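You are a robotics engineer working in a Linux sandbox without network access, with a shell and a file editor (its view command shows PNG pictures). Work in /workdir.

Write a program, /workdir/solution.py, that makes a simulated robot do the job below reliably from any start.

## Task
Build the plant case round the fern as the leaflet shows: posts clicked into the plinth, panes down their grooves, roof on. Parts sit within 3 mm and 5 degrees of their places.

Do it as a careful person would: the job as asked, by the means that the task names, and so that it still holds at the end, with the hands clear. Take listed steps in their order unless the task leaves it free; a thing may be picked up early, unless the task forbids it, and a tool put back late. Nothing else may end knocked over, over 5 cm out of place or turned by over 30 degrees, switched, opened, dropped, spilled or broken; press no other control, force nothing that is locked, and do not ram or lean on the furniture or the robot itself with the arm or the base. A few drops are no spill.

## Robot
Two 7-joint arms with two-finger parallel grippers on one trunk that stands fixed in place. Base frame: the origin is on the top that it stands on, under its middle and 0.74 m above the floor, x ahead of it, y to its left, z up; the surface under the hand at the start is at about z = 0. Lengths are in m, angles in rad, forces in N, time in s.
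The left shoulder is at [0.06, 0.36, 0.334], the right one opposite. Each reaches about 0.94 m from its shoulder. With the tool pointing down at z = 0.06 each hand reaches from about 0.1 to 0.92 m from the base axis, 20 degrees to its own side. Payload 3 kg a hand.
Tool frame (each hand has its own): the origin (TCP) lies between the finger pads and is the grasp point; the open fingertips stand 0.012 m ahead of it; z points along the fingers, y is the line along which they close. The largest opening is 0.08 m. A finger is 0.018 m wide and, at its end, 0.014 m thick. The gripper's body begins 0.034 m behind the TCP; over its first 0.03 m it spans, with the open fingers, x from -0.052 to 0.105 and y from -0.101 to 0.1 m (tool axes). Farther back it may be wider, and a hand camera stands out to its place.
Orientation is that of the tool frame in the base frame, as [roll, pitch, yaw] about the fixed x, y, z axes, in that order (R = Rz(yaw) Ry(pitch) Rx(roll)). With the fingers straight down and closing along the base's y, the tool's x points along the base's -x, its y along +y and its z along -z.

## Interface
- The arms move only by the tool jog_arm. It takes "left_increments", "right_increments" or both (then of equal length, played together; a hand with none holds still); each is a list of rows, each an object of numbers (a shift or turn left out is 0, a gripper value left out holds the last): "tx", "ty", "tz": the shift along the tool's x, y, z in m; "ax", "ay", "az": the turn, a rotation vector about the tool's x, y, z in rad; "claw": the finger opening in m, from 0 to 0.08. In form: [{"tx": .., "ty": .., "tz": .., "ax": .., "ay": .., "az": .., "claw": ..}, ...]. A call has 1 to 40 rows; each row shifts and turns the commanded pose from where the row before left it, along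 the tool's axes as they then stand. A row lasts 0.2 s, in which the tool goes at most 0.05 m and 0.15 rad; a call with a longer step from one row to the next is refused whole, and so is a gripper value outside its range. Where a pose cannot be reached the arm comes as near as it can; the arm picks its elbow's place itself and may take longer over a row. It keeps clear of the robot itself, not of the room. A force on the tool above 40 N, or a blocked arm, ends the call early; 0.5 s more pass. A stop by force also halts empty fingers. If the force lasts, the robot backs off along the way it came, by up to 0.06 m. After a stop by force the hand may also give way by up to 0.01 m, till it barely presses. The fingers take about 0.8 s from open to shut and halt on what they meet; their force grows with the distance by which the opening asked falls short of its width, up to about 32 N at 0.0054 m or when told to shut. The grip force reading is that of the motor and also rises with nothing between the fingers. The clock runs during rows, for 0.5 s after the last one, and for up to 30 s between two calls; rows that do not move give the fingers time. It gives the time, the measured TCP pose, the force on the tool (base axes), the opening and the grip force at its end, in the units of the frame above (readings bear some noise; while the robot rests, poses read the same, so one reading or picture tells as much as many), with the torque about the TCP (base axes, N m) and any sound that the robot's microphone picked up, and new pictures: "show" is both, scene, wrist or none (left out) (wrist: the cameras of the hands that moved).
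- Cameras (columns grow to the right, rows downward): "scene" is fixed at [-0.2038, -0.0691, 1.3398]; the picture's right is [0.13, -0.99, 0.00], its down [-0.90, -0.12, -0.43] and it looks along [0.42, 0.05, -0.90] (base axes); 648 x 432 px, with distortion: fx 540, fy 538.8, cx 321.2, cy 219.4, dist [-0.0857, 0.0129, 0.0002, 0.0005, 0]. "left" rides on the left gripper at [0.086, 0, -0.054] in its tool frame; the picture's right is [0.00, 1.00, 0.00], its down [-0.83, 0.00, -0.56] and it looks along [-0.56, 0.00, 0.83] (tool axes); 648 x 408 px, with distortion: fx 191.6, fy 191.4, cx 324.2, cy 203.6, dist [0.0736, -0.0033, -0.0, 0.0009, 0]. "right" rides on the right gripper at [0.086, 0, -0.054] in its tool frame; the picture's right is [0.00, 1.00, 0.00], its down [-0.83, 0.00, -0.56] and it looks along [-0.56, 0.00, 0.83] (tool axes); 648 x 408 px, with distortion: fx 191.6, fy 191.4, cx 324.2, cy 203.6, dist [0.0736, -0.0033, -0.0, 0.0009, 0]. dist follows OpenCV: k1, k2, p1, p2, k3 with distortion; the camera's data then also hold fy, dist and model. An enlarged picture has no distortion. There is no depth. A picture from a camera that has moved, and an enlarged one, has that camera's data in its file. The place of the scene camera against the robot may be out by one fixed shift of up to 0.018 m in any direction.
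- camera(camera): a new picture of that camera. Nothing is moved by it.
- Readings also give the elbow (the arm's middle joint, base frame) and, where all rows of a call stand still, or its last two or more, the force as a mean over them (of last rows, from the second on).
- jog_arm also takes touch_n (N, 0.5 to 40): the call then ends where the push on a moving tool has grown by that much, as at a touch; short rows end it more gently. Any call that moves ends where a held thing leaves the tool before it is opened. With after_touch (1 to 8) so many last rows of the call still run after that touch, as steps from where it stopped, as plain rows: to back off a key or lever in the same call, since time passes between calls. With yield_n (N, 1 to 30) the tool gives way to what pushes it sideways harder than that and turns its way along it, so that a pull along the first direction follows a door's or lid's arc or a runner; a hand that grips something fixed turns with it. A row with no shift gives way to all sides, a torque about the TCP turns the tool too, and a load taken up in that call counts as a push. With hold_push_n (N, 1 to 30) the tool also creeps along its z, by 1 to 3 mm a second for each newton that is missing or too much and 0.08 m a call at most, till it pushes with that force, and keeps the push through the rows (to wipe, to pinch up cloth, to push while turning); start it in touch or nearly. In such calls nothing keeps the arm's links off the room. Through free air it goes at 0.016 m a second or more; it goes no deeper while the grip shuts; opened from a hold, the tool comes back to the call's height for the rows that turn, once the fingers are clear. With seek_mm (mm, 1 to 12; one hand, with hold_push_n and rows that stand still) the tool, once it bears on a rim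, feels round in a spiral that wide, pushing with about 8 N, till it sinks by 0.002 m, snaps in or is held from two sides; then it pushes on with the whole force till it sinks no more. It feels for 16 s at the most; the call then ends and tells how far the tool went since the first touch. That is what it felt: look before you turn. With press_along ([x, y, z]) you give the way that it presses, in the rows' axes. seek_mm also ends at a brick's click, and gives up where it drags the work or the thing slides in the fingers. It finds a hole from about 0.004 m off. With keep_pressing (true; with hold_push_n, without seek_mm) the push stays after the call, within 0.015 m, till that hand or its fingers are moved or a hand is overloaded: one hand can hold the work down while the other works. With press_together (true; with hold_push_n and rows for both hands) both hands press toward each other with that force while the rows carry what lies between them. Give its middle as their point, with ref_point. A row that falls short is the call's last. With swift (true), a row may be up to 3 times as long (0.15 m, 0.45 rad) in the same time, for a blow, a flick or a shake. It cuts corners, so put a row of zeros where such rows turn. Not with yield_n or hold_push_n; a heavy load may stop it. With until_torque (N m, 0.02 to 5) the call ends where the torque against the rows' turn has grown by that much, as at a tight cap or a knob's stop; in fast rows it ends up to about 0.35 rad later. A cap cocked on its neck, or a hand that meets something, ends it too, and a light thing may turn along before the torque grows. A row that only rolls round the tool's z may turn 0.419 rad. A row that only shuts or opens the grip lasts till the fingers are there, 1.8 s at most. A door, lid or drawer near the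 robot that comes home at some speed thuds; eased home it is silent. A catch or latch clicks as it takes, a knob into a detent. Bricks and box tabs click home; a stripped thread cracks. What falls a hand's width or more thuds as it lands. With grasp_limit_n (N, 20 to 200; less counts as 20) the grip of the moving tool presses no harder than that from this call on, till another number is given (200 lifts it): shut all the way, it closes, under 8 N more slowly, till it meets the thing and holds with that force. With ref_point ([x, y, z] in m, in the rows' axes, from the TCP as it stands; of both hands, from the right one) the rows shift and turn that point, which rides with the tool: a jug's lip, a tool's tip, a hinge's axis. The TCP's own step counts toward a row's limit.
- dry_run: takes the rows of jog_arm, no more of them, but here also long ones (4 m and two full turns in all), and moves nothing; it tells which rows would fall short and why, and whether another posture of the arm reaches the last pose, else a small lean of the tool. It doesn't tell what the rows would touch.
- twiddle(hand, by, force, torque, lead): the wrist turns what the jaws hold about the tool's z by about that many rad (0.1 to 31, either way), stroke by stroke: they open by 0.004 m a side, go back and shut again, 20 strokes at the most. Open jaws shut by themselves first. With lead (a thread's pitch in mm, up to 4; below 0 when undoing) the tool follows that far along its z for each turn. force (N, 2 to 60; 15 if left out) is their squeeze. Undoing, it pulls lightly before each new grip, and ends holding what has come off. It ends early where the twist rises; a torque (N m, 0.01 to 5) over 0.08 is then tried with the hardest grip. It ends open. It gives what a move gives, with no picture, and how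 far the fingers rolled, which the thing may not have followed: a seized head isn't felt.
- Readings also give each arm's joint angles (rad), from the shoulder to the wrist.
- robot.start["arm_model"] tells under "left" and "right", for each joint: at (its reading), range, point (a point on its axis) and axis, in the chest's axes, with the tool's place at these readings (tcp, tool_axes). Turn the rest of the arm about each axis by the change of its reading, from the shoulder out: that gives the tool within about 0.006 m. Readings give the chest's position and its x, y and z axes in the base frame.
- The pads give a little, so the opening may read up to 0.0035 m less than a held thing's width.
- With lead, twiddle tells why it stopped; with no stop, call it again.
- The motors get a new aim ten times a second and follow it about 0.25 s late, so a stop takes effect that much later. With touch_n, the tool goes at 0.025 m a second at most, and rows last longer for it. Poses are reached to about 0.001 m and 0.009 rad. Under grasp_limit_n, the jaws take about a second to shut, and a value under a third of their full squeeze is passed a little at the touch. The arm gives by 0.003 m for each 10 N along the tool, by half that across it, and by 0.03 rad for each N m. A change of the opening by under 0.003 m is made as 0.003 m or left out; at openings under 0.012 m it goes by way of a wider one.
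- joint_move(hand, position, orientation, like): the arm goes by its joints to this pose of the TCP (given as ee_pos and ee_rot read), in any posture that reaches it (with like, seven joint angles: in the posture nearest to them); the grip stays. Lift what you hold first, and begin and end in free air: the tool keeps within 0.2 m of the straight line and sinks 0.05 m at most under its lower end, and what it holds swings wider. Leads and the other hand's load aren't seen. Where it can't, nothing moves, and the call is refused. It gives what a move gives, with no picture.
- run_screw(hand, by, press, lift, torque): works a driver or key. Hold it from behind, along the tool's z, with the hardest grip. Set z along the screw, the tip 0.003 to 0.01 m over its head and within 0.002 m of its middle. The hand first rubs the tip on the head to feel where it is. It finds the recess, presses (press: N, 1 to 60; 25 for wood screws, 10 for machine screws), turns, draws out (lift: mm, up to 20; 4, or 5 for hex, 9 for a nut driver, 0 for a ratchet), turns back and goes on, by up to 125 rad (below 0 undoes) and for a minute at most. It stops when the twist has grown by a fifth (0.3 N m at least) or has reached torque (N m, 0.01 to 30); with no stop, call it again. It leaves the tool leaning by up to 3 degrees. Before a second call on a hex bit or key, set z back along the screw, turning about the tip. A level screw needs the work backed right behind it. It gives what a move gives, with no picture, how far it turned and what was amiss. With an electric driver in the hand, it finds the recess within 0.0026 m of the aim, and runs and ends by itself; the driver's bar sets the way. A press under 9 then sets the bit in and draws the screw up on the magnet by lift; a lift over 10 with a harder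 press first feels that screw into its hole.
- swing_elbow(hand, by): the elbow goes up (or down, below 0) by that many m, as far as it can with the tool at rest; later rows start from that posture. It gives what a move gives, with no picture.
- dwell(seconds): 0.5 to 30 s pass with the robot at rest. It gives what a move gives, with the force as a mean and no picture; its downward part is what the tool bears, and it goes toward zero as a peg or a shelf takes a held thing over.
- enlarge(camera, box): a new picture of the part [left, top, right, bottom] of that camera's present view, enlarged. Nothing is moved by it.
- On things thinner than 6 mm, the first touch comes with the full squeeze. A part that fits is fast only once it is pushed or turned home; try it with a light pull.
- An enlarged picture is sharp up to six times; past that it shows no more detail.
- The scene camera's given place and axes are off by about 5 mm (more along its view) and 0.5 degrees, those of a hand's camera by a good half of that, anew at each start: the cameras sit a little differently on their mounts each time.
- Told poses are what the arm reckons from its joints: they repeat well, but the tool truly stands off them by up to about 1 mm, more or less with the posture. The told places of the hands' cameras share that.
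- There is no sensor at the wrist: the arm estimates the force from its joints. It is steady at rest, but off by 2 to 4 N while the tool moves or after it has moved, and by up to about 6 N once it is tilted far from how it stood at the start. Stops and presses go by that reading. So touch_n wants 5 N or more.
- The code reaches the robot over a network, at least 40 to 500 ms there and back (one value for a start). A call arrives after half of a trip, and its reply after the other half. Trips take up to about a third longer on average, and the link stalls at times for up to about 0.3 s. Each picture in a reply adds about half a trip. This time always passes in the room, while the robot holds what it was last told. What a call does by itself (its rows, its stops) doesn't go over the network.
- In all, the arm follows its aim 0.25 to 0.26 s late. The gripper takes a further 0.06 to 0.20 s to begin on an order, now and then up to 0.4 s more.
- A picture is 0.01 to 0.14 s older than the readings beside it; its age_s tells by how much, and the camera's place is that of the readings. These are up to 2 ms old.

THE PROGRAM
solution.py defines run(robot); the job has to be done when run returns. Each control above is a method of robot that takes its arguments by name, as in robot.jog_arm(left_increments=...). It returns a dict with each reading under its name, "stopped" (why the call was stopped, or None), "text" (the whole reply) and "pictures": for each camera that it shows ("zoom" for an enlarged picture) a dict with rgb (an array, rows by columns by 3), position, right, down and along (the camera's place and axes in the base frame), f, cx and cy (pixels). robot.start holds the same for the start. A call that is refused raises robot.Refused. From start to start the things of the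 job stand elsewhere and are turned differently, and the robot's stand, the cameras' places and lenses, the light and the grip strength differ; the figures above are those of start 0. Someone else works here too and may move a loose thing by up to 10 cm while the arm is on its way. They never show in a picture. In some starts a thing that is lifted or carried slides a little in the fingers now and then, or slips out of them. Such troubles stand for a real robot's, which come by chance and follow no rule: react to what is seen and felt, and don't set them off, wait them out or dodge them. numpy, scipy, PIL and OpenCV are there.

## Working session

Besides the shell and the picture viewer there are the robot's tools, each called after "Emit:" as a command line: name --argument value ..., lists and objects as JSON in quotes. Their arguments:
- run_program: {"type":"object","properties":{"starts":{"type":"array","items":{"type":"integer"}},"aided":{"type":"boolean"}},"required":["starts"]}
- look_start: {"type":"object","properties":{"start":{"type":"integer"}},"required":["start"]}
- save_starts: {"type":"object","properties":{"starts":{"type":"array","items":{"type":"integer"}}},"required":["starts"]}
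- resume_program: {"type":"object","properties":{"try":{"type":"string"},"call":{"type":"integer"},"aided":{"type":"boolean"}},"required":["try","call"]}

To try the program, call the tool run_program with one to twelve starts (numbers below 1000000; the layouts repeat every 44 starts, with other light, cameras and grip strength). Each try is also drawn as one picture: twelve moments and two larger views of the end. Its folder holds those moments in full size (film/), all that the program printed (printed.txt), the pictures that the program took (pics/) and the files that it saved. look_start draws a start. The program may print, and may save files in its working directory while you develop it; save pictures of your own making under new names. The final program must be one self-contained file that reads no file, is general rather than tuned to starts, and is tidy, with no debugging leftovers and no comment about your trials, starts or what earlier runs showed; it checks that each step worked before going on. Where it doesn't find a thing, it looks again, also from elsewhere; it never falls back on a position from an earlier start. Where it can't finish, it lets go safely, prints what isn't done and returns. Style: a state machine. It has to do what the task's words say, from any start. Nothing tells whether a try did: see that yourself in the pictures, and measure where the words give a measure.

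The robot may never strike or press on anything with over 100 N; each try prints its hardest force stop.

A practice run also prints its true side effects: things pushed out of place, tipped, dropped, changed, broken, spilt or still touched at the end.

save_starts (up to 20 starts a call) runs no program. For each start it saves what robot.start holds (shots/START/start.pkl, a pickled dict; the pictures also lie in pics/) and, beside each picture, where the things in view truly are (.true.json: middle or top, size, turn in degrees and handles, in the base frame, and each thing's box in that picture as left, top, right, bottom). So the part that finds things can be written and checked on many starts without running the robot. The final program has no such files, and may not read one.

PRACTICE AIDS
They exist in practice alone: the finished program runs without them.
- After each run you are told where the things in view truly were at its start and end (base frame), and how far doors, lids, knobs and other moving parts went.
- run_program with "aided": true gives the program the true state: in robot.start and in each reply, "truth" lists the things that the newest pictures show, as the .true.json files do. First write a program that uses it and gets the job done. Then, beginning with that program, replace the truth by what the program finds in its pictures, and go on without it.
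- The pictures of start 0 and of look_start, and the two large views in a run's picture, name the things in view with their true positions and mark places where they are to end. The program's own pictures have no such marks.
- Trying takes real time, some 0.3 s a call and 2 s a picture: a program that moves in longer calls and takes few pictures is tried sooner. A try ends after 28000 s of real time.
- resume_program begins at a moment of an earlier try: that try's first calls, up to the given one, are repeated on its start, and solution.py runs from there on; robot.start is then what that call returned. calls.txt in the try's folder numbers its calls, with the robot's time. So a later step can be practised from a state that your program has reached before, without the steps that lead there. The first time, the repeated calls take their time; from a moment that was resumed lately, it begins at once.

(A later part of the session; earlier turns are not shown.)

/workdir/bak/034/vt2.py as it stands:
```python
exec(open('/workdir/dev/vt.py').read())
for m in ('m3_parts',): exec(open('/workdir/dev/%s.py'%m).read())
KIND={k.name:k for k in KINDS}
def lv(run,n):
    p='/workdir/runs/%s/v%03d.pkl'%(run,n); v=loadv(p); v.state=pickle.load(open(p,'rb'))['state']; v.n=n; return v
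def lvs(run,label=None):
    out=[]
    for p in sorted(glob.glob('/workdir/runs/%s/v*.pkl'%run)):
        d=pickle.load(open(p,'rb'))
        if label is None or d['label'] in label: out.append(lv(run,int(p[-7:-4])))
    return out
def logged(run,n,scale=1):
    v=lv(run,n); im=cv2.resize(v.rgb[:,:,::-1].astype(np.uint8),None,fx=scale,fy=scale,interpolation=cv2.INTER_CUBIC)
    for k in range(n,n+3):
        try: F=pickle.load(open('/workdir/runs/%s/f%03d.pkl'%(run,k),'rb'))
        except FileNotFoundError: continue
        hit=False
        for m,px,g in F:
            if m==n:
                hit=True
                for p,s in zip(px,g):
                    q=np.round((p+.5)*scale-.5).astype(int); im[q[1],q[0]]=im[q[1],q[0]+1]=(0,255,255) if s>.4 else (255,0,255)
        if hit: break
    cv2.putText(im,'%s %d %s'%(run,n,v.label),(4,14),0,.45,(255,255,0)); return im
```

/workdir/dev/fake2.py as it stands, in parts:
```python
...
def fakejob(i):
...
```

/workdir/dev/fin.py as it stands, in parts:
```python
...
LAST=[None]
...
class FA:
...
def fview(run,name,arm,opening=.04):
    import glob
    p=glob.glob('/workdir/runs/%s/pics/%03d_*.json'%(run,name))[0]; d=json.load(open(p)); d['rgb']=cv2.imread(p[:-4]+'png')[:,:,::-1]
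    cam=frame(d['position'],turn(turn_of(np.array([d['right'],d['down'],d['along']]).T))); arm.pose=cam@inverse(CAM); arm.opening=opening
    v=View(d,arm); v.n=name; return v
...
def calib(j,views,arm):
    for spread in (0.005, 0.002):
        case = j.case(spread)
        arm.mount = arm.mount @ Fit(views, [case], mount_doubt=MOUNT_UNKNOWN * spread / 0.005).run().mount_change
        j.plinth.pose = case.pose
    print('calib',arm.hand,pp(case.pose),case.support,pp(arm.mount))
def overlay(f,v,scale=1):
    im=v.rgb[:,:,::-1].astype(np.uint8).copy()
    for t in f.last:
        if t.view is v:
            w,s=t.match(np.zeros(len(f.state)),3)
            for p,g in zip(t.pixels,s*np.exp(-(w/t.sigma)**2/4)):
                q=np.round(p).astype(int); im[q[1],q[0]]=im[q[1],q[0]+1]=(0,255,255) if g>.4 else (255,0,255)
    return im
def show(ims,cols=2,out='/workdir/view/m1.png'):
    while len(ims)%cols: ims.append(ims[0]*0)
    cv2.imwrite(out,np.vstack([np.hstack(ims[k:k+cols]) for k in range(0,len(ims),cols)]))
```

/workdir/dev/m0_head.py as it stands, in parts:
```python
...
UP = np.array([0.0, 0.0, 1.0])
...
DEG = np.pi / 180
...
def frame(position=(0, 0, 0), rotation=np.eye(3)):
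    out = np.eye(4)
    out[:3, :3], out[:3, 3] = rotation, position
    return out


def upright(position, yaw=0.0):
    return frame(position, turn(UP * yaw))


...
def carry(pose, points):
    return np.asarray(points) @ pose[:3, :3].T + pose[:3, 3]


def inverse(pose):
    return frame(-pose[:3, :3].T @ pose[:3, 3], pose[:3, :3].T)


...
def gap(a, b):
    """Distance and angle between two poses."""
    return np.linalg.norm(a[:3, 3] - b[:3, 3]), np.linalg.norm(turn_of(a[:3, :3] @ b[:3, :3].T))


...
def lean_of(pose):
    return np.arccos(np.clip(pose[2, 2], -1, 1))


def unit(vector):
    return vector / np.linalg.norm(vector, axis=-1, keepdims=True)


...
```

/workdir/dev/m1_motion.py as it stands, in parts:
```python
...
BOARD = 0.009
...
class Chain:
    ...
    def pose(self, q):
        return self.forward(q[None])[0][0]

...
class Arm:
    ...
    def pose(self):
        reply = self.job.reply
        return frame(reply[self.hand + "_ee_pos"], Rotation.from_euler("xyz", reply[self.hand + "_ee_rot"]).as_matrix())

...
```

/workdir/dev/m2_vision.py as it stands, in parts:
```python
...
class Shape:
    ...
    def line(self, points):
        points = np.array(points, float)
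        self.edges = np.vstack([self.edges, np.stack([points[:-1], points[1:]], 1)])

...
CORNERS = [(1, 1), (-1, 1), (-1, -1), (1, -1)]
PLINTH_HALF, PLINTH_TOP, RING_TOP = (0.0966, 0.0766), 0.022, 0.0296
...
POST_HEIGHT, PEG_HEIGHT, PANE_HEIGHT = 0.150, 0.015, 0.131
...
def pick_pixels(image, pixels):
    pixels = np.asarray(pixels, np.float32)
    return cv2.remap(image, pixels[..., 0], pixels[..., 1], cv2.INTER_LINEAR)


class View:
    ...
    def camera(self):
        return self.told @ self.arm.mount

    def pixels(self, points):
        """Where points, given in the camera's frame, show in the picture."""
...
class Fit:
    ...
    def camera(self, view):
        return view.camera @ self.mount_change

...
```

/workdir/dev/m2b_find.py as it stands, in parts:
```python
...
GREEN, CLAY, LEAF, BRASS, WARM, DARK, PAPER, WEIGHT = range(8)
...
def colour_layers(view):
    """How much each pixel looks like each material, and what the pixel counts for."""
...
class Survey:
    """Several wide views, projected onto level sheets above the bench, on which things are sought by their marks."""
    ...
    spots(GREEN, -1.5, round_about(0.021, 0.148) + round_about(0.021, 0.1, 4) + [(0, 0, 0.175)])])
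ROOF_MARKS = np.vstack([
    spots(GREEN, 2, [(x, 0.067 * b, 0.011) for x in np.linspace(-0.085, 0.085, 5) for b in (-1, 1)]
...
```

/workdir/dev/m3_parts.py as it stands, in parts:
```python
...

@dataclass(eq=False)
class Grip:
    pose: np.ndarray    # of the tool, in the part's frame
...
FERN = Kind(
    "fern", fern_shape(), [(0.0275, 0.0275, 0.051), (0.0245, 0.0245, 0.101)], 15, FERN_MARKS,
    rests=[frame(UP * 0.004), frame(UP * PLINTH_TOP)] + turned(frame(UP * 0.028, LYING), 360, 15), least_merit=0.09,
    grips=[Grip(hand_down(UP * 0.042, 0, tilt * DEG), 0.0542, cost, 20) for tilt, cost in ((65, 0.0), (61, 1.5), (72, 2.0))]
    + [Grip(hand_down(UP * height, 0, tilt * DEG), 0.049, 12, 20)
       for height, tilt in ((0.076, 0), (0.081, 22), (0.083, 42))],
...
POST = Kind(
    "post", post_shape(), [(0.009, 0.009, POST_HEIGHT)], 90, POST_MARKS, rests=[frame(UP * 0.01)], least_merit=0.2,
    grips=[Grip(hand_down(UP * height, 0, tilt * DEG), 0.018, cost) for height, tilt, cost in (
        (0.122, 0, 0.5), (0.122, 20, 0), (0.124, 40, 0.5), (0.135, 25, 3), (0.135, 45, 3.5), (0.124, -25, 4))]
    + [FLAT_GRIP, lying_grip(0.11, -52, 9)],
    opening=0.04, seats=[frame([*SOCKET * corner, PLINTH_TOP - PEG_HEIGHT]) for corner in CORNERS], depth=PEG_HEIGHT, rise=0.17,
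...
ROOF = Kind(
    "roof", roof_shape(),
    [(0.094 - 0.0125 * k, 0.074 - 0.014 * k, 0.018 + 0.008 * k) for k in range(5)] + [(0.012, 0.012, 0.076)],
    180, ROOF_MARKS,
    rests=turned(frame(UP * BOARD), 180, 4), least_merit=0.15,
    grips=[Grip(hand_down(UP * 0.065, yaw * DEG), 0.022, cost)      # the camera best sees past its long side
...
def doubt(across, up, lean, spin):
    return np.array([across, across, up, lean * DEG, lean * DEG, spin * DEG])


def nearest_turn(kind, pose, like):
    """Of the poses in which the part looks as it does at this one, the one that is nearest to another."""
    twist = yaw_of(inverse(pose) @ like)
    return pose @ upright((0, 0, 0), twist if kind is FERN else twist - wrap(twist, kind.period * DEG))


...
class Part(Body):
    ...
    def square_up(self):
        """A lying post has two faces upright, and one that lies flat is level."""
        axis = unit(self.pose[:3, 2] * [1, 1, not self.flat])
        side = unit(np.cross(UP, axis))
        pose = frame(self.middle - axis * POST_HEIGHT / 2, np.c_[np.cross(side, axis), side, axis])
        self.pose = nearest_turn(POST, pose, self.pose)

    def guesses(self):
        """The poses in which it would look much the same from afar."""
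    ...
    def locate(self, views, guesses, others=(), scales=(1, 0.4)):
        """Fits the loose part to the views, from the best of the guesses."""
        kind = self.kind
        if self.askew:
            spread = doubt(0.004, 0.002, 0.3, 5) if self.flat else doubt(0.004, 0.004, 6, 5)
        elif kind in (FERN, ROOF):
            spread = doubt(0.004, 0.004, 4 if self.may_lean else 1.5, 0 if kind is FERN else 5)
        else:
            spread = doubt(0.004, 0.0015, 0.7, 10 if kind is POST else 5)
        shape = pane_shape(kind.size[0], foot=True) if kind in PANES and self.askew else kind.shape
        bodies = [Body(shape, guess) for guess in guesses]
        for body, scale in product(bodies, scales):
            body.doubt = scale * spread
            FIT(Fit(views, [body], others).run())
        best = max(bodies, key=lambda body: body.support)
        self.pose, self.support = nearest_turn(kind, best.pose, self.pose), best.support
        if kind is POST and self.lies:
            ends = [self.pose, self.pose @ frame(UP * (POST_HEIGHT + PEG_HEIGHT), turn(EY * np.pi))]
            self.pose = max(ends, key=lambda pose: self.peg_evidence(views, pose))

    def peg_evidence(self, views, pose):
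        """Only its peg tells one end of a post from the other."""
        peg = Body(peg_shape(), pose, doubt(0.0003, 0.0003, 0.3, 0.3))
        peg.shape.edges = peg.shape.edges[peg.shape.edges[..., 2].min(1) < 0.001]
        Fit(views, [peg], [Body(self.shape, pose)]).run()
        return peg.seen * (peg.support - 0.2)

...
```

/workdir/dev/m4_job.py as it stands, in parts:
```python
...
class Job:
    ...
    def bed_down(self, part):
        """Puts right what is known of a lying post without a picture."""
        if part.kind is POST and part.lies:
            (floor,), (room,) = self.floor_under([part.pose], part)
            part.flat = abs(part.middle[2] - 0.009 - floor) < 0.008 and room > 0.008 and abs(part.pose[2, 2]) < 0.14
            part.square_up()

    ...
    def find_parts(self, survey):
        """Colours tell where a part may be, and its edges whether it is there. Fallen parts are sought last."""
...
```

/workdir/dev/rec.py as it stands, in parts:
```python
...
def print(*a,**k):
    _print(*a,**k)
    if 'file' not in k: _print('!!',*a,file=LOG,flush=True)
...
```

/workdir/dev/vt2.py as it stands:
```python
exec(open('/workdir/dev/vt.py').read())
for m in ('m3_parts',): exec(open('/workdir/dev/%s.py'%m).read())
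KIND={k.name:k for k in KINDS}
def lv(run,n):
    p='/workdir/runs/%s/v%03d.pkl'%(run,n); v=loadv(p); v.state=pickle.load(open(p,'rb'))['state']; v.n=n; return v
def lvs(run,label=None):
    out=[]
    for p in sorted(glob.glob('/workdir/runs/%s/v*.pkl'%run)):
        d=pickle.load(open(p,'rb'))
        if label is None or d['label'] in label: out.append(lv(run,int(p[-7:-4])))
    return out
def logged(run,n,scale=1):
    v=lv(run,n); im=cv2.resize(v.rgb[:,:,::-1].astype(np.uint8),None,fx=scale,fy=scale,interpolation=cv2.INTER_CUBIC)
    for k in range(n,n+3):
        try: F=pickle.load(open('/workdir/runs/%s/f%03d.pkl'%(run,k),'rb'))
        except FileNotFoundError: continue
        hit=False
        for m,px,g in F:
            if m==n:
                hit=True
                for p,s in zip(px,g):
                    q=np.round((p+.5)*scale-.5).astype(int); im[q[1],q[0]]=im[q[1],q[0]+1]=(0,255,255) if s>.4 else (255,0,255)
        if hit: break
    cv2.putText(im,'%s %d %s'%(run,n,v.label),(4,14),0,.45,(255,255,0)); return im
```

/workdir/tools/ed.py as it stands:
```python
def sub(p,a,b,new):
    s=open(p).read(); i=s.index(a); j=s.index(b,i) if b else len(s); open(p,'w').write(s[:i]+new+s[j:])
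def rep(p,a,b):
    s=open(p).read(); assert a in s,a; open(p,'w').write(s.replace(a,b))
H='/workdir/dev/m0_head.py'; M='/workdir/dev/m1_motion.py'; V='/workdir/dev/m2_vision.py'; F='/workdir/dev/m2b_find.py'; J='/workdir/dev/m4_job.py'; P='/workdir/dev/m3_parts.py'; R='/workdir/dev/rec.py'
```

View /workdir/view/m.png

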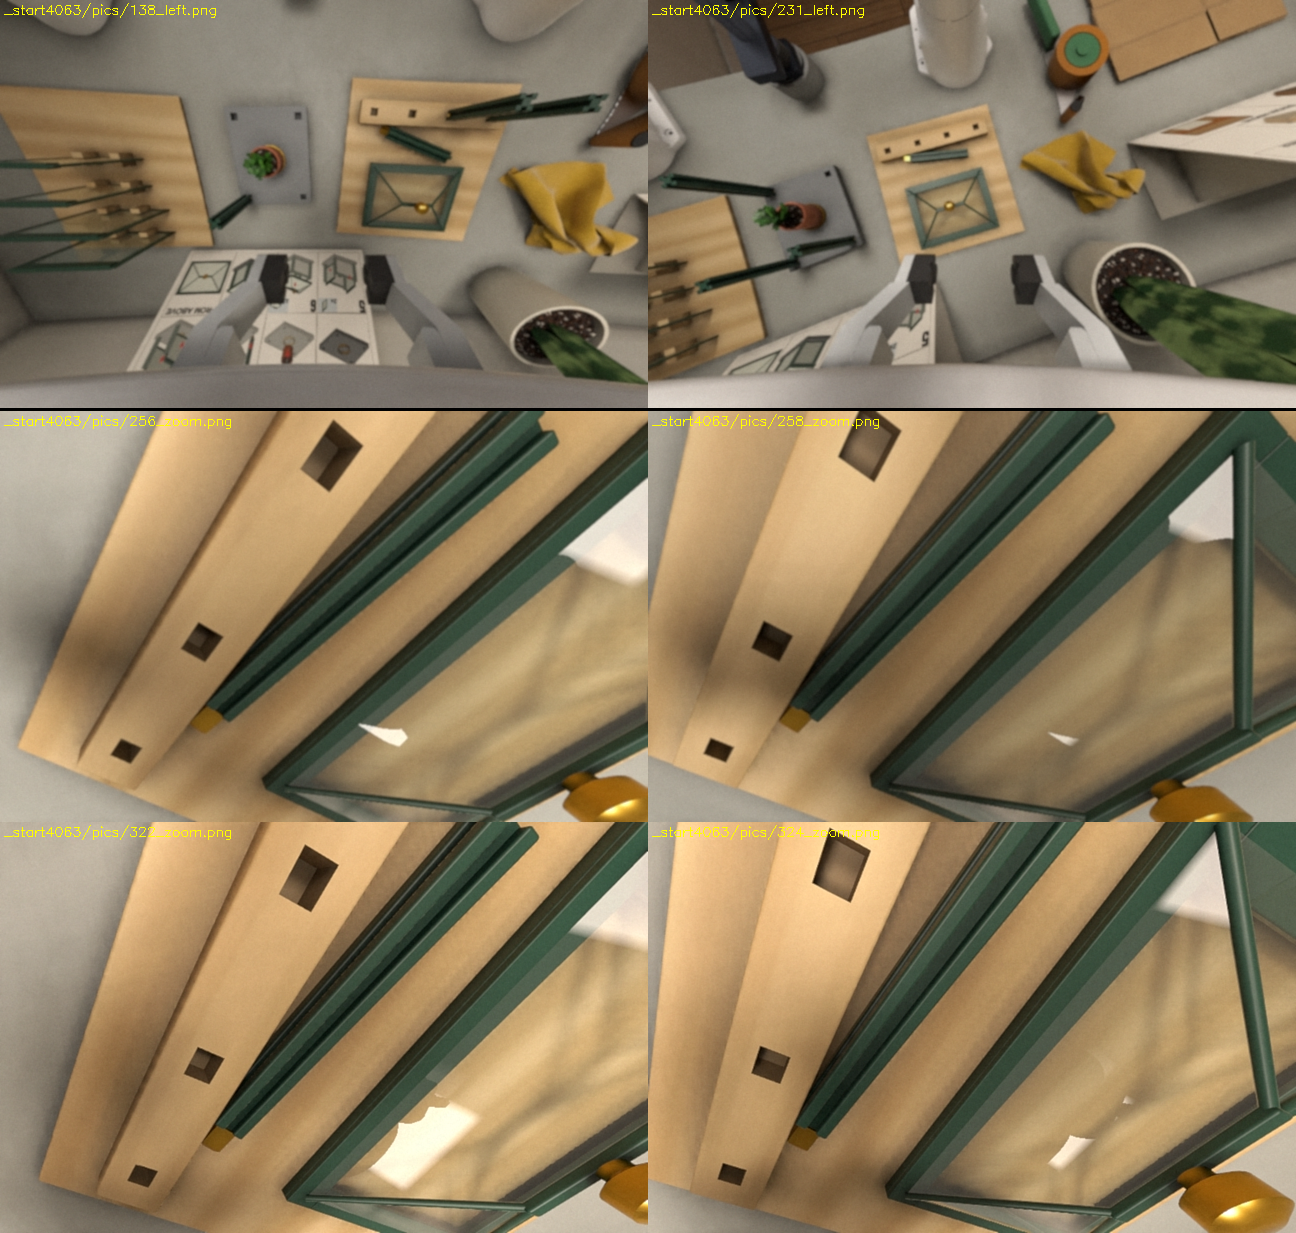

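```bash
cd /workdir && cat > dev/t_4063.py <<'E'
exec(open('/workdir/dev/fin.py').read())
run='048_start4063'; j=fakejob(4063%44); L,R=FA('left'),FA('right')
calib(j,[fview(run,n,R) for n in (22,24,27)],R); calib(j,[fview(run,n,L) for n in (34,36,39)],L)
def ortho(v,z,x0=.17,x1=.36,y0=.06,y1=.42,c=.0004):
    g=np.moveaxis(np.mgrid[x0:x1:c,y0:y1:c],0,2); pts=np.dstack([g,np.full(g.shape[:2],z)])
    im=pick_pixels(v.rgb,v.pixels(carry(inverse(v.camera),pts)))[:,:,::-1].astype(np.uint8).copy()
    for b in j.racks[:]:
        cs=carry(upright([b[0],b[1],0],b[2]),[(b[3]*a,b[4]*d,0) for a,d in CORNERS]); cv2.polylines(im,[np.round((cs[:,1::-1]-[y0,x0])/c).astype(np.int32)],True,(255,0,0))
    for x in np.arange(x0,x1,.01): cv2.line(im,(0,int((x-x0)/c)),(10,int((x-x0)/c)),(0,0,255))
    for y in np.arange(y0,y1,.01): cv2.line(im,(int((y-y0)/c),0),(int((y-y0)/c),10),(0,0,255))
    return im
show([ortho(fview(run,231,L),.027),ortho(fview(run,256,R),.027)],1)
E
python3 dev/t_4063.py; cat runs/048_start4063/pics/256_zoom.json
```

```text
calib right [319.2 -62.4   0.2] rot [-0.02 -0.02  2.06] 0.6731617466566118 [-1.9  0.4  4.6] rot [0.11 0.09 0.12]
calib left [320.  -63.1   0.2] rot [-0.02  0.01  1.38] 0.5901432976776844 [-1.3  2.5  0.6] rot [-0.04 -0.07 -0.03]
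{"position": [0.1837, 0.2507, 0.1813], "right": [0.9158, 0.399, -0.0458], "down": [0.3352, -0.6966, 0.6344], "along": [0.2213, -0.5963, -0.7716], "f": 352.6, "cx": 114.0, "cy": 349.4, "age_s": 0.051}
```

View /workdir/view/m1.png

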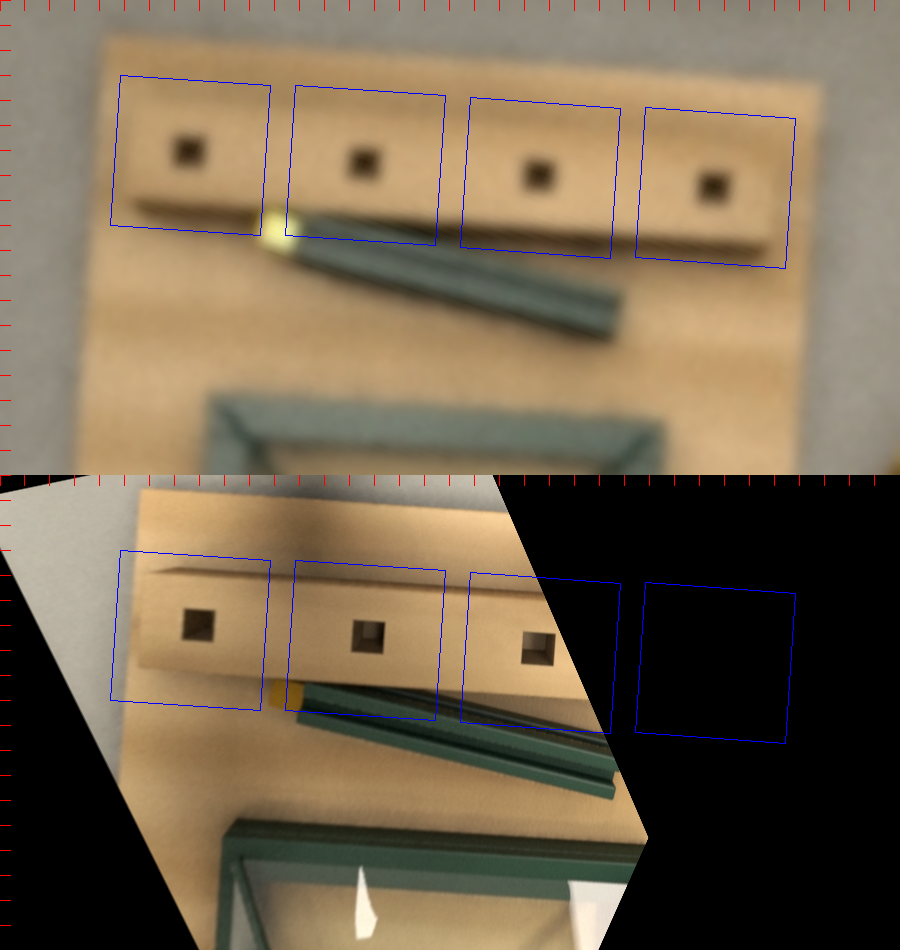

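```bash
cd /workdir && cat > dev/t_4063.py <<'E'
exec(open('/workdir/dev/fin.py').read())
run='048_start4063'; j=fakejob(4063%44); L,R=FA('left'),FA('right')
calib(j,[fview(run,n,R) for n in (22,24,27)],R); calib(j,[fview(run,n,L) for n in (34,36,39)],L)
for k,ss in ((FERN,[0]),(POST,[0,2,3])):
    for s in ss: b=Part(k,j.plinth.pose@k.seats[s]); b.seat=k.seats[s]; j.built.append(b)
j.arm=j.arms[0]; ims=[]
for ls,rs,close in (((229,231,233,235),(239,241,243,246),((256,258),(268,270))),((299,302,304,306),(310,312,314,317),((322,324),))):
    S=Survey([fview(run,n,L) for n in ls]+[fview(run,n,R) for n in rs]); j.find_parts(S)
    p=[p for p in j.loose if p.kind is POST][0]; print('survey',p.middle,p.pose[:3,2],p.support,p.flat,[(q.kind.name,q.middle) for q in j.loose if q.kind is ROOF])
    for c in close:
        views=[fview(run,n,R) for n in c]; p.locate(views,p.guesses(),[q for q in j.loose if q is not p]); f=LAST[0]; j.bed_down(p)
        print(' close',c,p.middle,p.pose[:3,2],p.support,p.flat); ims+=[overlay(f,v) for v in views]
show(ims)
E
python3 dev/t_4063.py
```

```text
calib right [319.2 -62.4   0.2] rot [-0.02 -0.02  2.06] 0.6731617466566118 [-1.9  0.4  4.6] rot [0.11 0.09 0.12]
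calib left [320.  -63.1   0.2] rot [-0.02  0.01  1.38] 0.5901432976776844 [-1.3  2.5  0.6] rot [-0.04 -0.07 -0.03]
survey [0.267 0.229 0.026] [ 0.074  0.992 -0.105] 0.41632964123634164 False [('roof', array([0.403, 0.23 , 0.047]))]
 close (256, 258) [0.267 0.248 0.023] [-0.07  -0.997  0.018] 0.34940703750214713 False
 close (268, 270) [0.276 0.244 0.011] [-0.219 -0.976  0.001] 0.349934549555998 False
survey [0.277 0.232 0.025] [ 0.247  0.968 -0.043] 0.27157665337717024 False [('roof', array([0.404, 0.23 , 0.047]))]
 close (322, 324) [0.276 0.237 0.018] [0.219 0.976 0.002] 0.567831693604653 False
```

View /workdir/view/m1.png

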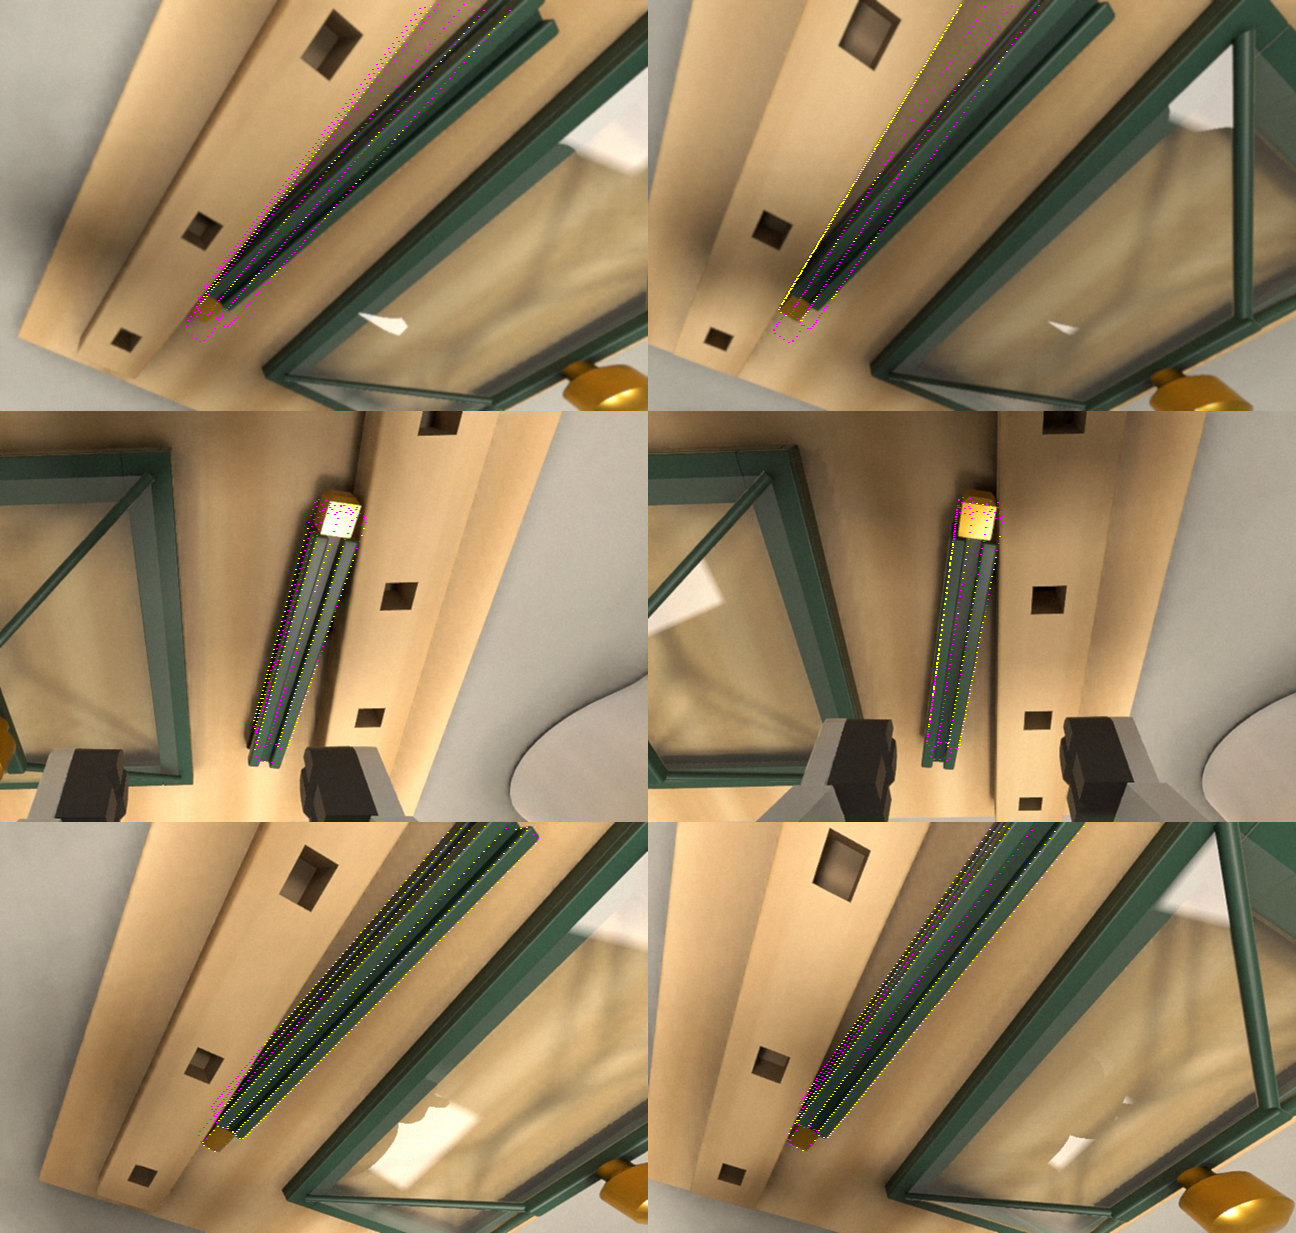

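```bash
cd /workdir
cat dev/vt.py; grep -l "sight <post" runs/*/log.txt | while read f; do n=$(grep "sight <post" $f | awk '{s=$0; sub(/.*rot \[/,"",s); split(s,a," "); if ((a[1]>30||a[1]<-30)||(a[2]>30||a[2]<-30)) c++} END{print c+0}'); [ $n -gt 0 ] && echo $f $n $(ls $(dirname $f)/v*.pkl 2>/dev/null | wc -l); done
```

```text
import pickle,time,sys,json
from types import SimpleNamespace as NS
for m in ('m0_head','m1_motion','m2_vision','m2b_find'): exec(open('/workdir/dev/%s.py'%m).read())
np.set_printoptions(precision=2,suppress=True,linewidth=170)
def load(path,hand):
    d=pickle.load(open(path+'.pkl','rb')); r=d['rep']
    tool=frame(r[hand+'_ee_pos'],Rotation.from_euler('xyz',r[hand+'_ee_rot']).as_matrix())
    v=View(d['pic'],NS(pose=tool,opening=r[hand+'_opening'],mount=np.eye(4))); v.rep=r; return v
def overlay(fit,view,scale=1):
    im=cv2.resize(view.rgb[:,:,::-1].astype(np.uint8),None,fx=scale,fy=scale,interpolation=cv2.INTER_CUBIC)
    for t in fit.last:
        if t.view is view:
            way,sure=t.match(np.zeros(len(fit.state)),3); g=sure*np.exp(-(way/t.sigma)**2/4)
            for p,s in zip(t.pixels,g):
                q=np.round((p+.5)*scale-.5).astype(int); im[q[1],q[0]]=im[q[1],q[0]+1]=(0,255,255) if s>.4 else (255,0,255)
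    return im
def show(ims,cols=2,out='/workdir/view/m1.png'):
    h=max(i.shape[0] for i in ims); w=max(i.shape[1] for i in ims); rows=(len(ims)+cols-1)//cols
    M=np.zeros((rows*h,cols*w,3),np.uint8)
    for k,i in enumerate(ims): M[k//cols*h:k//cols*h+i.shape[0],k%cols*w:k%cols*w+i.shape[1]]=i
    cv2.imwrite(out,M)
def pp(p): return '%s rot %s'%(p[:3,3]*1000,Rotation.from_matrix(p[:3,:3]).as_euler('xyz',degrees=True))
STAND=lambda s,a: np.array([s,s,0,0,0,a])
import glob
def loadv(path):
    d=pickle.load(open(path,'rb')); r=d['rep']; hand=d['hand']; p=d['pic']; p['rgb']=cv2.imdecode(p['rgb'],1)[:,:,::-1]
    tool=frame(r[hand+'_ee_pos'],Rotation.from_euler('xyz',r[hand+'_ee_rot']).as_matrix())
    v=View(p,NS(pose=tool,opening=r[hand+'_opening'],mount=d.get('mount',np.eye(4)))); v.rep=r; v.hand=hand; v.label=d['label']; v.path=path; return v
def loadrun(run): return [loadv(p) for p in sorted(glob.glob('/workdir/runs/%s/v*.pkl'%run))]
def things(views):
    th={}
    for v in views:
        for t in v.rep.get('truth',[]): th.setdefault(t['name'],{})[tuple(np.round(t['centre'],2))]=t
    return {k:list(x.values()) for k,x in th.items()}
def tpose(t,z=None): return upright([*t['centre'][:2],t['foot_top_z'][0] if z is None else z],t['yaw']*DEG)
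def tune(params,objective,step=0.0004,sweeps=2,names=None):
    for s in range(sweeps):
        for k in (names or params):
            c=params[k]; r=[]
            for d in (-step,0,step):
                params[k]=c+d; r.append(objective(params))
            den=r[0]-2*r[1]+r[2]
            d=np.clip(0.5*(r[0]-r[2])/den,-2,2) if den<0 else 2*np.sign(r[2]-r[0])
            params[k]=c+d*step; print(k,'%.2f'%(params[k]*1000),'(%.1f %.1f %.1f)'%tuple(r),end=' | ',flush=True)
        print()
MOUNTS=pickle.load(open('/workdir/dev/mounts.pkl','rb'))

def loadcal(run):
    V=loadrun(run)
    for v in V: v.arm.mount=MOUNTS[run,v.hand]
    return V
runs/025_start0/log.txt 4 350
runs/025_start2/log.txt 7 120
runs/026_start0/log.txt 7 13
runs/027_start0/log.txt 2 15
runs/028_start15/log.txt 3 38
runs/028_start17/log.txt 3 42
runs/028_start19/log.txt 6 38
runs/028_start21/log.txt 1 63
runs/028_start23/log.txt 5 55
runs/028_start25/log.txt 3 50
runs/028_start27/log.txt 3 168
runs/028_start29/log.txt 1 27
runs/029_start19/log.txt 3 55
runs/029_start21/log.txt 2 37
runs/029_start23/log.txt 4 57
runs/029_start25/log.txt 3 37
runs/029_start29/log.txt 3 55
runs/032_start30/log.txt 2 109
```

```bash
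cd /workdir && python3 - <<'E'
exec(open('tools/ed.py').read())
rep(P,'''        kind = self.kind
        if self.askew:
            spread = doubt(0.004, 0.002, 0.3, 5) if self.flat else doubt(0.004, 0.004, 6, 5)
''','''        kind = self.kind
        if kind is POST and self.lies:
            self.follow_green(views)
            guesses, spread = [self.pose], doubt(0.0015, 0.0015, 1.5, 1.5)
        elif self.askew:
            spread = doubt(0.004, 0.004, 6, 5)
''')
rep(P,'''    def peg_evidence(self''','''    def follow_green(self, views):
        """Lays a lying post along the green in the views. Edges alone are led astray by those of a rack or a shadow."""
        greens = [cv2.GaussianBlur(colour_layers(view)[..., GREEN], (0, 0), 1) for view in views]
        along, aside, weight = POST_OUTLINE.T[..., None]
        random = np.random.default_rng(0)
        best = np.r_[carry(self.pose, UP * GREEN_MIDDLE), self.pose[:3, 2]][None]
        for size in np.geomspace(1, 0.1, 8):
            tries = np.vstack([best] + [best + random.normal(size=best.shape) * size * ([0.006] * 3 + [0.08] * 3)
                                        for _ in range(600 // len(best))])
            middles, axes, score = tries[:, None, :3], unit(tries[:, None, 3:]), 0
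            for view, green in zip(views, greens):
                points = middles + along * axes + aside * unit(np.cross(axes, middles - view.camera[:3, 3]))
                score += pick_pixels(green, view.pixels(carry(inverse(view.camera), points))) @ weight[:, 0]
            best = tries[np.argsort(-score)[:20]]
        middle, axis = np.split(best.mean(0), 2)
        self.pose = lying_post(middle - unit(axis) * GREEN_MIDDLE, unit(axis), self.pose)

    def peg_evidence(self''')
rep(P,'''        axis = unit(self.pose[:3, 2] * [1, 1, not self.flat])
        side = unit(np.cross(UP, axis))
        pose = frame(self.middle - axis * POST_HEIGHT / 2, np.c_[np.cross(side, axis), side, axis])
        self.pose = nearest_turn(POST, pose, self.pose)
''','''        axis = unit(self.pose[:3, 2] * [1, 1, not self.flat])
        self.pose = lying_post(self.middle - axis * POST_HEIGHT / 2, axis, self.pose)
''')
rep(P,'''@dataclass
class Way:''','''def lying_post(foot, axis, like):
    side = unit(np.cross(UP, axis))
    return nearest_turn(POST, frame(foot, np.c_[np.cross(side, axis), side, axis]), like)


@dataclass
class Way:''')
rep(F,'''ROOF_MARKS = ''','''GREEN_MIDDLE = (POST_HEIGHT + PEG_HEIGHT) / 2
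POST_OUTLINE = np.array(        # as seen from any side: along from that middle, aside, and what green there counts for
    [(along, side * aside, weight) for along, side in product(np.linspace(-0.064, 0.064, 9), (-1, 1))
     for aside, weight in ((0.003, 1), (0.008, 1), (0.014, -1))]
    + [(side * along, aside, -1) for side, along, aside in product((-1, 1), (0.072, 0.078), (-0.004, 0.004))])
ROOF_MARKS = ''')
E
cat > dev/t_ly.py <<'E'
exec(open('/workdir/dev/vt2.py').read())
def FIT(f): LAST[0]=f; return f
LAST=[0]; import re
rng=np.random.default_rng(1); ims=[]
runs='025_start0 025_start2 026_start0 027_start0 028_start15 028_start17 028_start19 028_start21 028_start23 028_start25 028_start27 028_start29 029_start19 029_start21 029_start23 029_start25 029_start29 032_start30'.split()
for run in runs:
    ns=[int(m.group(1)) for m in re.finditer(r'^(\d+) sight (?:enlarge|camera)',open('/workdir/runs/%s/log.txt'%run).read(),re.M)]
    prev=None; done=0
    for n in ns:
        v=lv(run,n); st=v.state['part']
        if st and st[0]=='post' and lean_of(st[1])>.6:
            if prev and n-prev.n==2 and done<3:
                done+=1; v.arm.mount=prev.arm.mount
                T=[t for t in v.rep.get('truth',[]) if t['name']=='corner post' and t['tilt']>30]
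                if T:
                    c=np.array(T[0]['centre']); out=[]
                    for k in range(3):
                        p=Part(POST,st[1]); 
                        if k: p.pose=upright(p.middle+rng.normal(size=3)*[.007,.007,.004],rng.normal()*6*DEG)@frame(-p.middle)@p.pose
                        t=time.time(); p.follow_green([prev,v]); g=(p.middle-c)*1000; p.locate([prev,v],p.guesses()); e=(p.middle-c)*1000; ax=p.pose[:3,2]; s=unit(np.cross(UP,ax))
                        out.append('%5.1f %4.1f %4.1f|%5.1f %4.1f %4.1f s%.2f a%.0f'%(g@ax,g@s,g[2],e@ax,e@s,e[2],p.support,np.arctan2(ax[1],ax[0])/DEG))
                    print(run,n,*out,'tilt',T[0]['tilt'],sep='   ')
            prev=v
E
python3 dev/t_4063.py; python3 dev/t_ly.py
```

```text
calib right [319.2 -62.4   0.2] rot [-0.02 -0.02  2.06] 0.6731617466566118 [-1.9  0.4  4.6] rot [0.11 0.09 0.12]
calib left [320.  -63.1   0.2] rot [-0.02  0.01  1.38] 0.5901432976776844 [-1.3  2.5  0.6] rot [-0.04 -0.07 -0.03]
survey [0.278 0.235 0.022] [ 0.235  0.971 -0.053] 0.34312086621614096 False [('roof', array([0.403, 0.23 , 0.047]))]
 close (256, 258) [0.277 0.237 0.014] [0.235 0.972 0.001] 0.513843094972301 False
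 close (268, 270) [0.276 0.243 0.011] [0.234 0.971 0.051] 0.41019852945724494 False
survey [0.278 0.236 0.022] [ 0.239  0.971 -0.028] 0.3047165311560747 False [('roof', array([0.404, 0.23 , 0.047]))]
 close (322, 324) [0.277 0.237 0.017] [ 0.223  0.975 -0.007] 0.569834118157583 False
025_start0   122     8.1 -0.1 -5.0|  8.4  0.4 -6.5 s0.40 a9     9.3 -0.3 -8.0|  8.8  0.4 -7.0 s0.40 a9     8.3 -0.1 -5.9|  7.0  0.4 -5.1 s0.41 a9   tilt   90
025_start2   285    -0.3 -2.0  3.8|  0.6  0.2  0.3 s0.51 a90     0.7 -2.3  3.9|  0.9  0.3  0.3 s0.50 a91     0.1 -2.1  3.7|  0.9  0.3  0.3 s0.50 a91   tilt   90
028_start27   96     3.3  0.3  4.8| -2.0 -0.0  3.0 s0.45 a-105     4.9  0.6 -3.1|  4.0 -0.5 -3.3 s0.46 a-104     4.0  0.4  2.9| -1.5  0.1  2.4 s0.44 a-105   tilt   75
029_start19   131    -2.0  0.2  4.7|  0.1 -0.1  0.7 s0.53 a0    -1.8  0.3  5.3|  0.1 -0.1  0.8 s0.53 a0    -1.7  0.2  4.9|  0.1 -0.1  1.0 s0.52 a0   tilt   90
029_start19   149    -1.0  0.4  6.1|  0.1  1.2  1.9 s0.61 a45    -1.3  0.4  6.4|  1.3  1.1  3.6 s0.59 a45    -1.8  0.4  5.3|  0.1  1.2  2.0 s0.61 a45   tilt   90
029_start19   182    -3.8  0.3  5.9| -1.6  0.7  1.5 s0.58 a45    -3.5  0.4  6.1| -1.6  0.7  1.6 s0.58 a45    -3.6  0.4  6.0| -1.6  0.7  1.5 s0.58 a45   tilt   90
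029_start21   93    17.2 -0.8 -1.4|  1.0 -0.8  0.1 s0.31 a-113    16.3 -0.9 -1.6|  0.5 -0.7  0.3 s0.34 a-113    11.2 -1.4 -2.2|  0.2 -0.7  0.3 s0.35 a-113   tilt   90
029_start21   113    -1.5  0.2  3.0| -0.4 -0.5  0.5 s0.66 a-46    -1.6  0.1  2.7| -0.3  0.9  0.3 s0.65 a-46    -2.0  0.1  3.4| -0.5 -0.5  0.5 s0.66 a-46   tilt   90
029_start23   126    -9.7 -1.0 -5.1| -4.2  0.9 -3.5 s0.59 a85   -10.0 -0.9 -5.2| -4.3  0.9 -3.6 s0.59 a85    -9.6 -1.0 -5.3| -4.1  1.0 -3.7 s0.61 a85   tilt   90
029_start23   148     4.1 -0.3  4.0|  2.9 -1.0  0.6 s0.60 a-45     4.1 -0.3  4.1|  3.2 -1.0  1.4 s0.57 a-45     3.4 -0.3  3.1|  3.2 -1.0  1.2 s0.58 a-45   tilt   90
029_start23   183    -2.0 -0.9  6.0|  0.1 -1.4  1.3 s0.59 a-43    -0.6 -0.9  6.6|  0.1 -1.4  1.3 s0.59 a-43    -2.3 -0.9  6.2| -0.1 -1.7  1.0 s0.64 a-43   tilt   90
029_start25   100     1.0 -0.2 -2.8| -0.3 -0.9 -0.5 s0.49 a65     0.8 -0.6 -2.2| -0.4 -0.8 -0.7 s0.50 a65     0.7  1.7 -5.5| -0.3 -0.9 -0.6 s0.50 a65   tilt   90
029_start25   102    11.9 -2.0  3.5| 10.8 -0.2  1.7 s0.30 a61    10.3 -1.5  1.8| 10.1 -0.1  1.1 s0.30 a61     8.5 -1.2  0.3|  9.8 -0.0  0.7 s0.31 a62   tilt   90
029_start25   121    16.7  0.5 -2.4|  0.8  1.3 -2.1 s0.51 a135     3.8  0.5  1.5| -2.8  1.2 -1.6 s0.44 a135     0.9 -0.5  0.9|  0.3 -1.2  0.3 s0.62 a-45   tilt   90
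029_start29   148    -0.7 -1.5  4.2| -1.1 -1.3  0.1 s0.48 a-22     0.2 -1.6  4.1| -1.1 -1.3  0.2 s0.48 a-22    -1.1 -1.5  4.5| -0.9 -1.3 -0.0 s0.49 a-22   tilt   94
029_start29   150     0.4 -1.6  2.5| -1.1 -1.3  0.1 s0.53 a-22     6.2 -1.9 -5.0| -0.9 -1.3 -0.2 s0.53 a-22     7.0 -2.0 -5.9| -0.5 -1.2 -0.6 s0.53 a-22   tilt   94
029_start29   181     2.3  0.8  7.4|  3.0  1.6  4.7 s0.44 a-0     1.4  0.7  7.7|  1.8  1.5  2.9 s0.45 a-0     1.8  0.8  7.6|  2.6  1.6  5.0 s0.46 a-0   tilt   90
032_start30   144     3.2 -0.1  0.4|  0.7 -0.0  1.3 s0.51 a61     3.6 -0.1  0.3|  0.7  0.0  1.3 s0.51 a61     3.5 -0.1  0.2|  0.7  0.0  1.3 s0.51 a61   tilt   90
032_start30   163    -7.3  0.1 -1.8| -2.8 -0.8 -2.6 s0.50 a-90    -6.9  0.3 -2.9| -2.8 -0.8 -2.4 s0.49 a-90    -7.2  0.1 -2.1| -2.8 -0.8 -2.5 s0.50 a-90   tilt   90
```

```bash
cd /workdir && python3 - <<'E'
exec(open('tools/ed.py').read())
rep(P,'''            self.follow_green(views)
            guesses, spread = [self.pose], doubt(0.0015, 0.0015, 1.5, 1.5)
''','''            guesses, spread = self.along_green(views), doubt(0.002, 0.0012, 1, 1.5)
''')
sub(P,'    def follow_green(self','    def peg_evidence(self','''    def along_green(self, views):
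        """Poses of a lying post, free or level on some floor, that cover its green; edges may be a rack's or a shadow's."""
        greens = [cv2.GaussianBlur(colour_layers(view)[..., GREEN], (0, 0), 1) for view in views]
        along, aside, weight = POST_OUTLINE.T[..., None]
        random, poses = np.random.default_rng(0), []
        for floor in (None, 0, BOARD, PLINTH_TOP):
            best = np.r_[carry(self.pose, UP * GREEN_MIDDLE), self.pose[:3, 2]][None]
            for size in np.geomspace(1, 0.1, 8):
                tries = np.repeat(best, 600 // len(best), 0) + random.normal(size=(600, 6)) * size * ([0.006] * 3 + [0.08] * 3)
                if floor is not None:
                    tries[:, [2, 5]] = floor + 0.009, 0
                middles, axes, score = tries[:, None, :3], unit(tries[:, None, 3:]), 0
                for view, green in zip(views, greens):
                    points = middles + along * axes + aside * unit(np.cross(axes, middles - view.camera[:3, 3]))
                    score += pick_pixels(green, view.pixels(carry(inverse(view.camera), points))) @ weight[:, 0]
                best = tries[np.argsort(-score)[:20]]
            middle, axis = np.split(best.mean(0), 2)
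            poses.append(lying_post(middle - unit(axis) * GREEN_MIDDLE, unit(axis), self.pose))
        return [pose for pose in poses if gap(pose, poses[0])[0] < 0.025]

''')
rep('dev/t_ly.py','t=time.time(); p.follow_green([prev,v]); g=(p.middle-c)*1000; p.locate','p.locate')
rep('dev/t_ly.py',"'%5.1f %4.1f %4.1f|%5.1f %4.1f %4.1f s%.2f a%.0f'%(g@ax,g@s,g[2],","'%5.1f %4.1f %4.1f s%.2f a%.0f'%(")
E
time python3 dev/t_4063.py; time python3 dev/t_ly.py
```

```text
calib right [319.2 -62.4   0.2] rot [-0.02 -0.02  2.06] 0.6731617466566118 [-1.9  0.4  4.6] rot [0.11 0.09 0.12]
calib left [320.  -63.1   0.2] rot [-0.02  0.01  1.38] 0.5901432976776844 [-1.3  2.5  0.6] rot [-0.04 -0.07 -0.03]
survey [0.278 0.236 0.018] [ 0.231  0.973 -0.002] 0.3572143190025588 False [('roof', array([0.403, 0.23 , 0.047]))]
 close (256, 258) [0.277 0.236 0.014] [0.233 0.972 0.006] 0.5142540005099256 False
 close (268, 270) [0.277 0.238 0.018] [ 0.218  0.976 -0.001] 0.4630231004090429 False
survey [0.279 0.237 0.018] [ 0.234  0.972 -0.004] 0.3167137094969305 False [('roof', array([0.404, 0.23 , 0.047]))]
 close (322, 324) [0.277 0.237 0.017] [0.22  0.976 0.001] 0.5697721138223223 False
025_start0   122     0.3  0.5 -0.5 s0.53 a8     0.3  0.5 -0.5 s0.53 a8     0.3  0.5 -0.5 s0.53 a8   tilt   90
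025_start2   285     0.3  0.2  0.5 s0.51 a90     0.2  0.2  0.5 s0.51 a90     0.3  0.2  0.5 s0.51 a90   tilt   90
028_start27   96    -2.2  0.1  3.7 s0.45 a-105    -1.4  0.1  2.5 s0.43 a-105    -2.3  0.1  3.7 s0.45 a-105   tilt   75
029_start19   131    -0.0 -0.1  0.1 s0.54 a0    -0.0 -0.1  0.1 s0.54 a0    -0.0 -0.1  0.1 s0.54 a0   tilt   90
029_start19   149     0.2  1.2  0.8 s0.62 a45     0.2  1.3  0.8 s0.62 a45     0.3  1.3  0.6 s0.62 a45   tilt   90
029_start19   182    -0.7 -0.3  0.9 s0.60 a46    -0.7 -0.3  1.0 s0.60 a46    -0.7 -0.3  1.0 s0.60 a46   tilt   90
029_start21   93    -8.4  1.6 -7.5 s0.40 a68    -8.3  1.6 -7.4 s0.40 a68    -8.3  1.6 -7.4 s0.40 a68   tilt   90
029_start21   113    -0.5 -0.5  0.4 s0.66 a-46    -0.5 -0.5  0.4 s0.66 a-46    -0.5 -0.5  0.4 s0.66 a-46   tilt   90
029_start23   126    -5.0  1.1 -5.1 s0.60 a85    -5.0  1.1 -5.1 s0.60 a85    -5.0  1.1 -5.0 s0.60 a85   tilt   90
029_start23   148    -0.3 -1.4 -5.5 s0.65 a-45    -0.3 -1.4 -5.5 s0.65 a-45    -0.3 -1.4 -5.5 s0.65 a-45   tilt   90
029_start23   183     0.2 -1.6 -0.2 s0.64 a-43     0.2 -1.6 -0.2 s0.63 a-43     0.2 -1.6 -0.2 s0.64 a-43   tilt   90
029_start25   100    -0.4 -1.0 -0.3 s0.49 a65    -0.4 -0.8 -0.7 s0.50 a65    -0.4 -1.0 -0.3 s0.49 a65   tilt   90
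029_start25   102    -0.1 -1.1  0.0 s0.45 a65    -0.1 -1.1  0.1 s0.45 a65    -0.1 -1.1  0.1 s0.45 a65   tilt   90
029_start25   121    -2.8 -1.4 -5.0 s0.64 a-45    -2.8 -1.4 -5.0 s0.64 a-45    -2.8 -1.4 -5.0 s0.64 a-45   tilt   90
029_start29   148    -0.6 -1.4  2.3 s0.44 a-22    -1.4 -1.3  1.7 s0.46 a-22    -1.0 -1.3  0.3 s0.48 a-22   tilt   94
029_start29   150    -0.7 -1.3 -0.1 s0.53 a-22     1.0 -1.2 -2.5 s0.52 a-22    -0.7 -1.3 -0.3 s0.53 a-22   tilt   94
029_start29   181     0.2  1.7 -0.0 s0.53 a-0     0.2  1.8 -0.0 s0.54 a-0     0.2  1.8 -0.0 s0.54 a-0   tilt   90
032_start30   144     0.8 -0.2  0.5 s0.51 a61     0.8 -0.2  0.5 s0.51 a61     0.8 -0.2  0.5 s0.51 a61   tilt   90
032_start30   163    -3.7 -1.0 -5.9 s0.54 a-90    -3.7 -1.0 -5.9 s0.54 a-90    -3.7 -1.0 -5.9 s0.54 a-90   tilt   90
real	0m30.416s
user	0m34.614s
sys	0m0.859s

real	1m7.771s
user	1m31.810s
sys	0m0.703s
```

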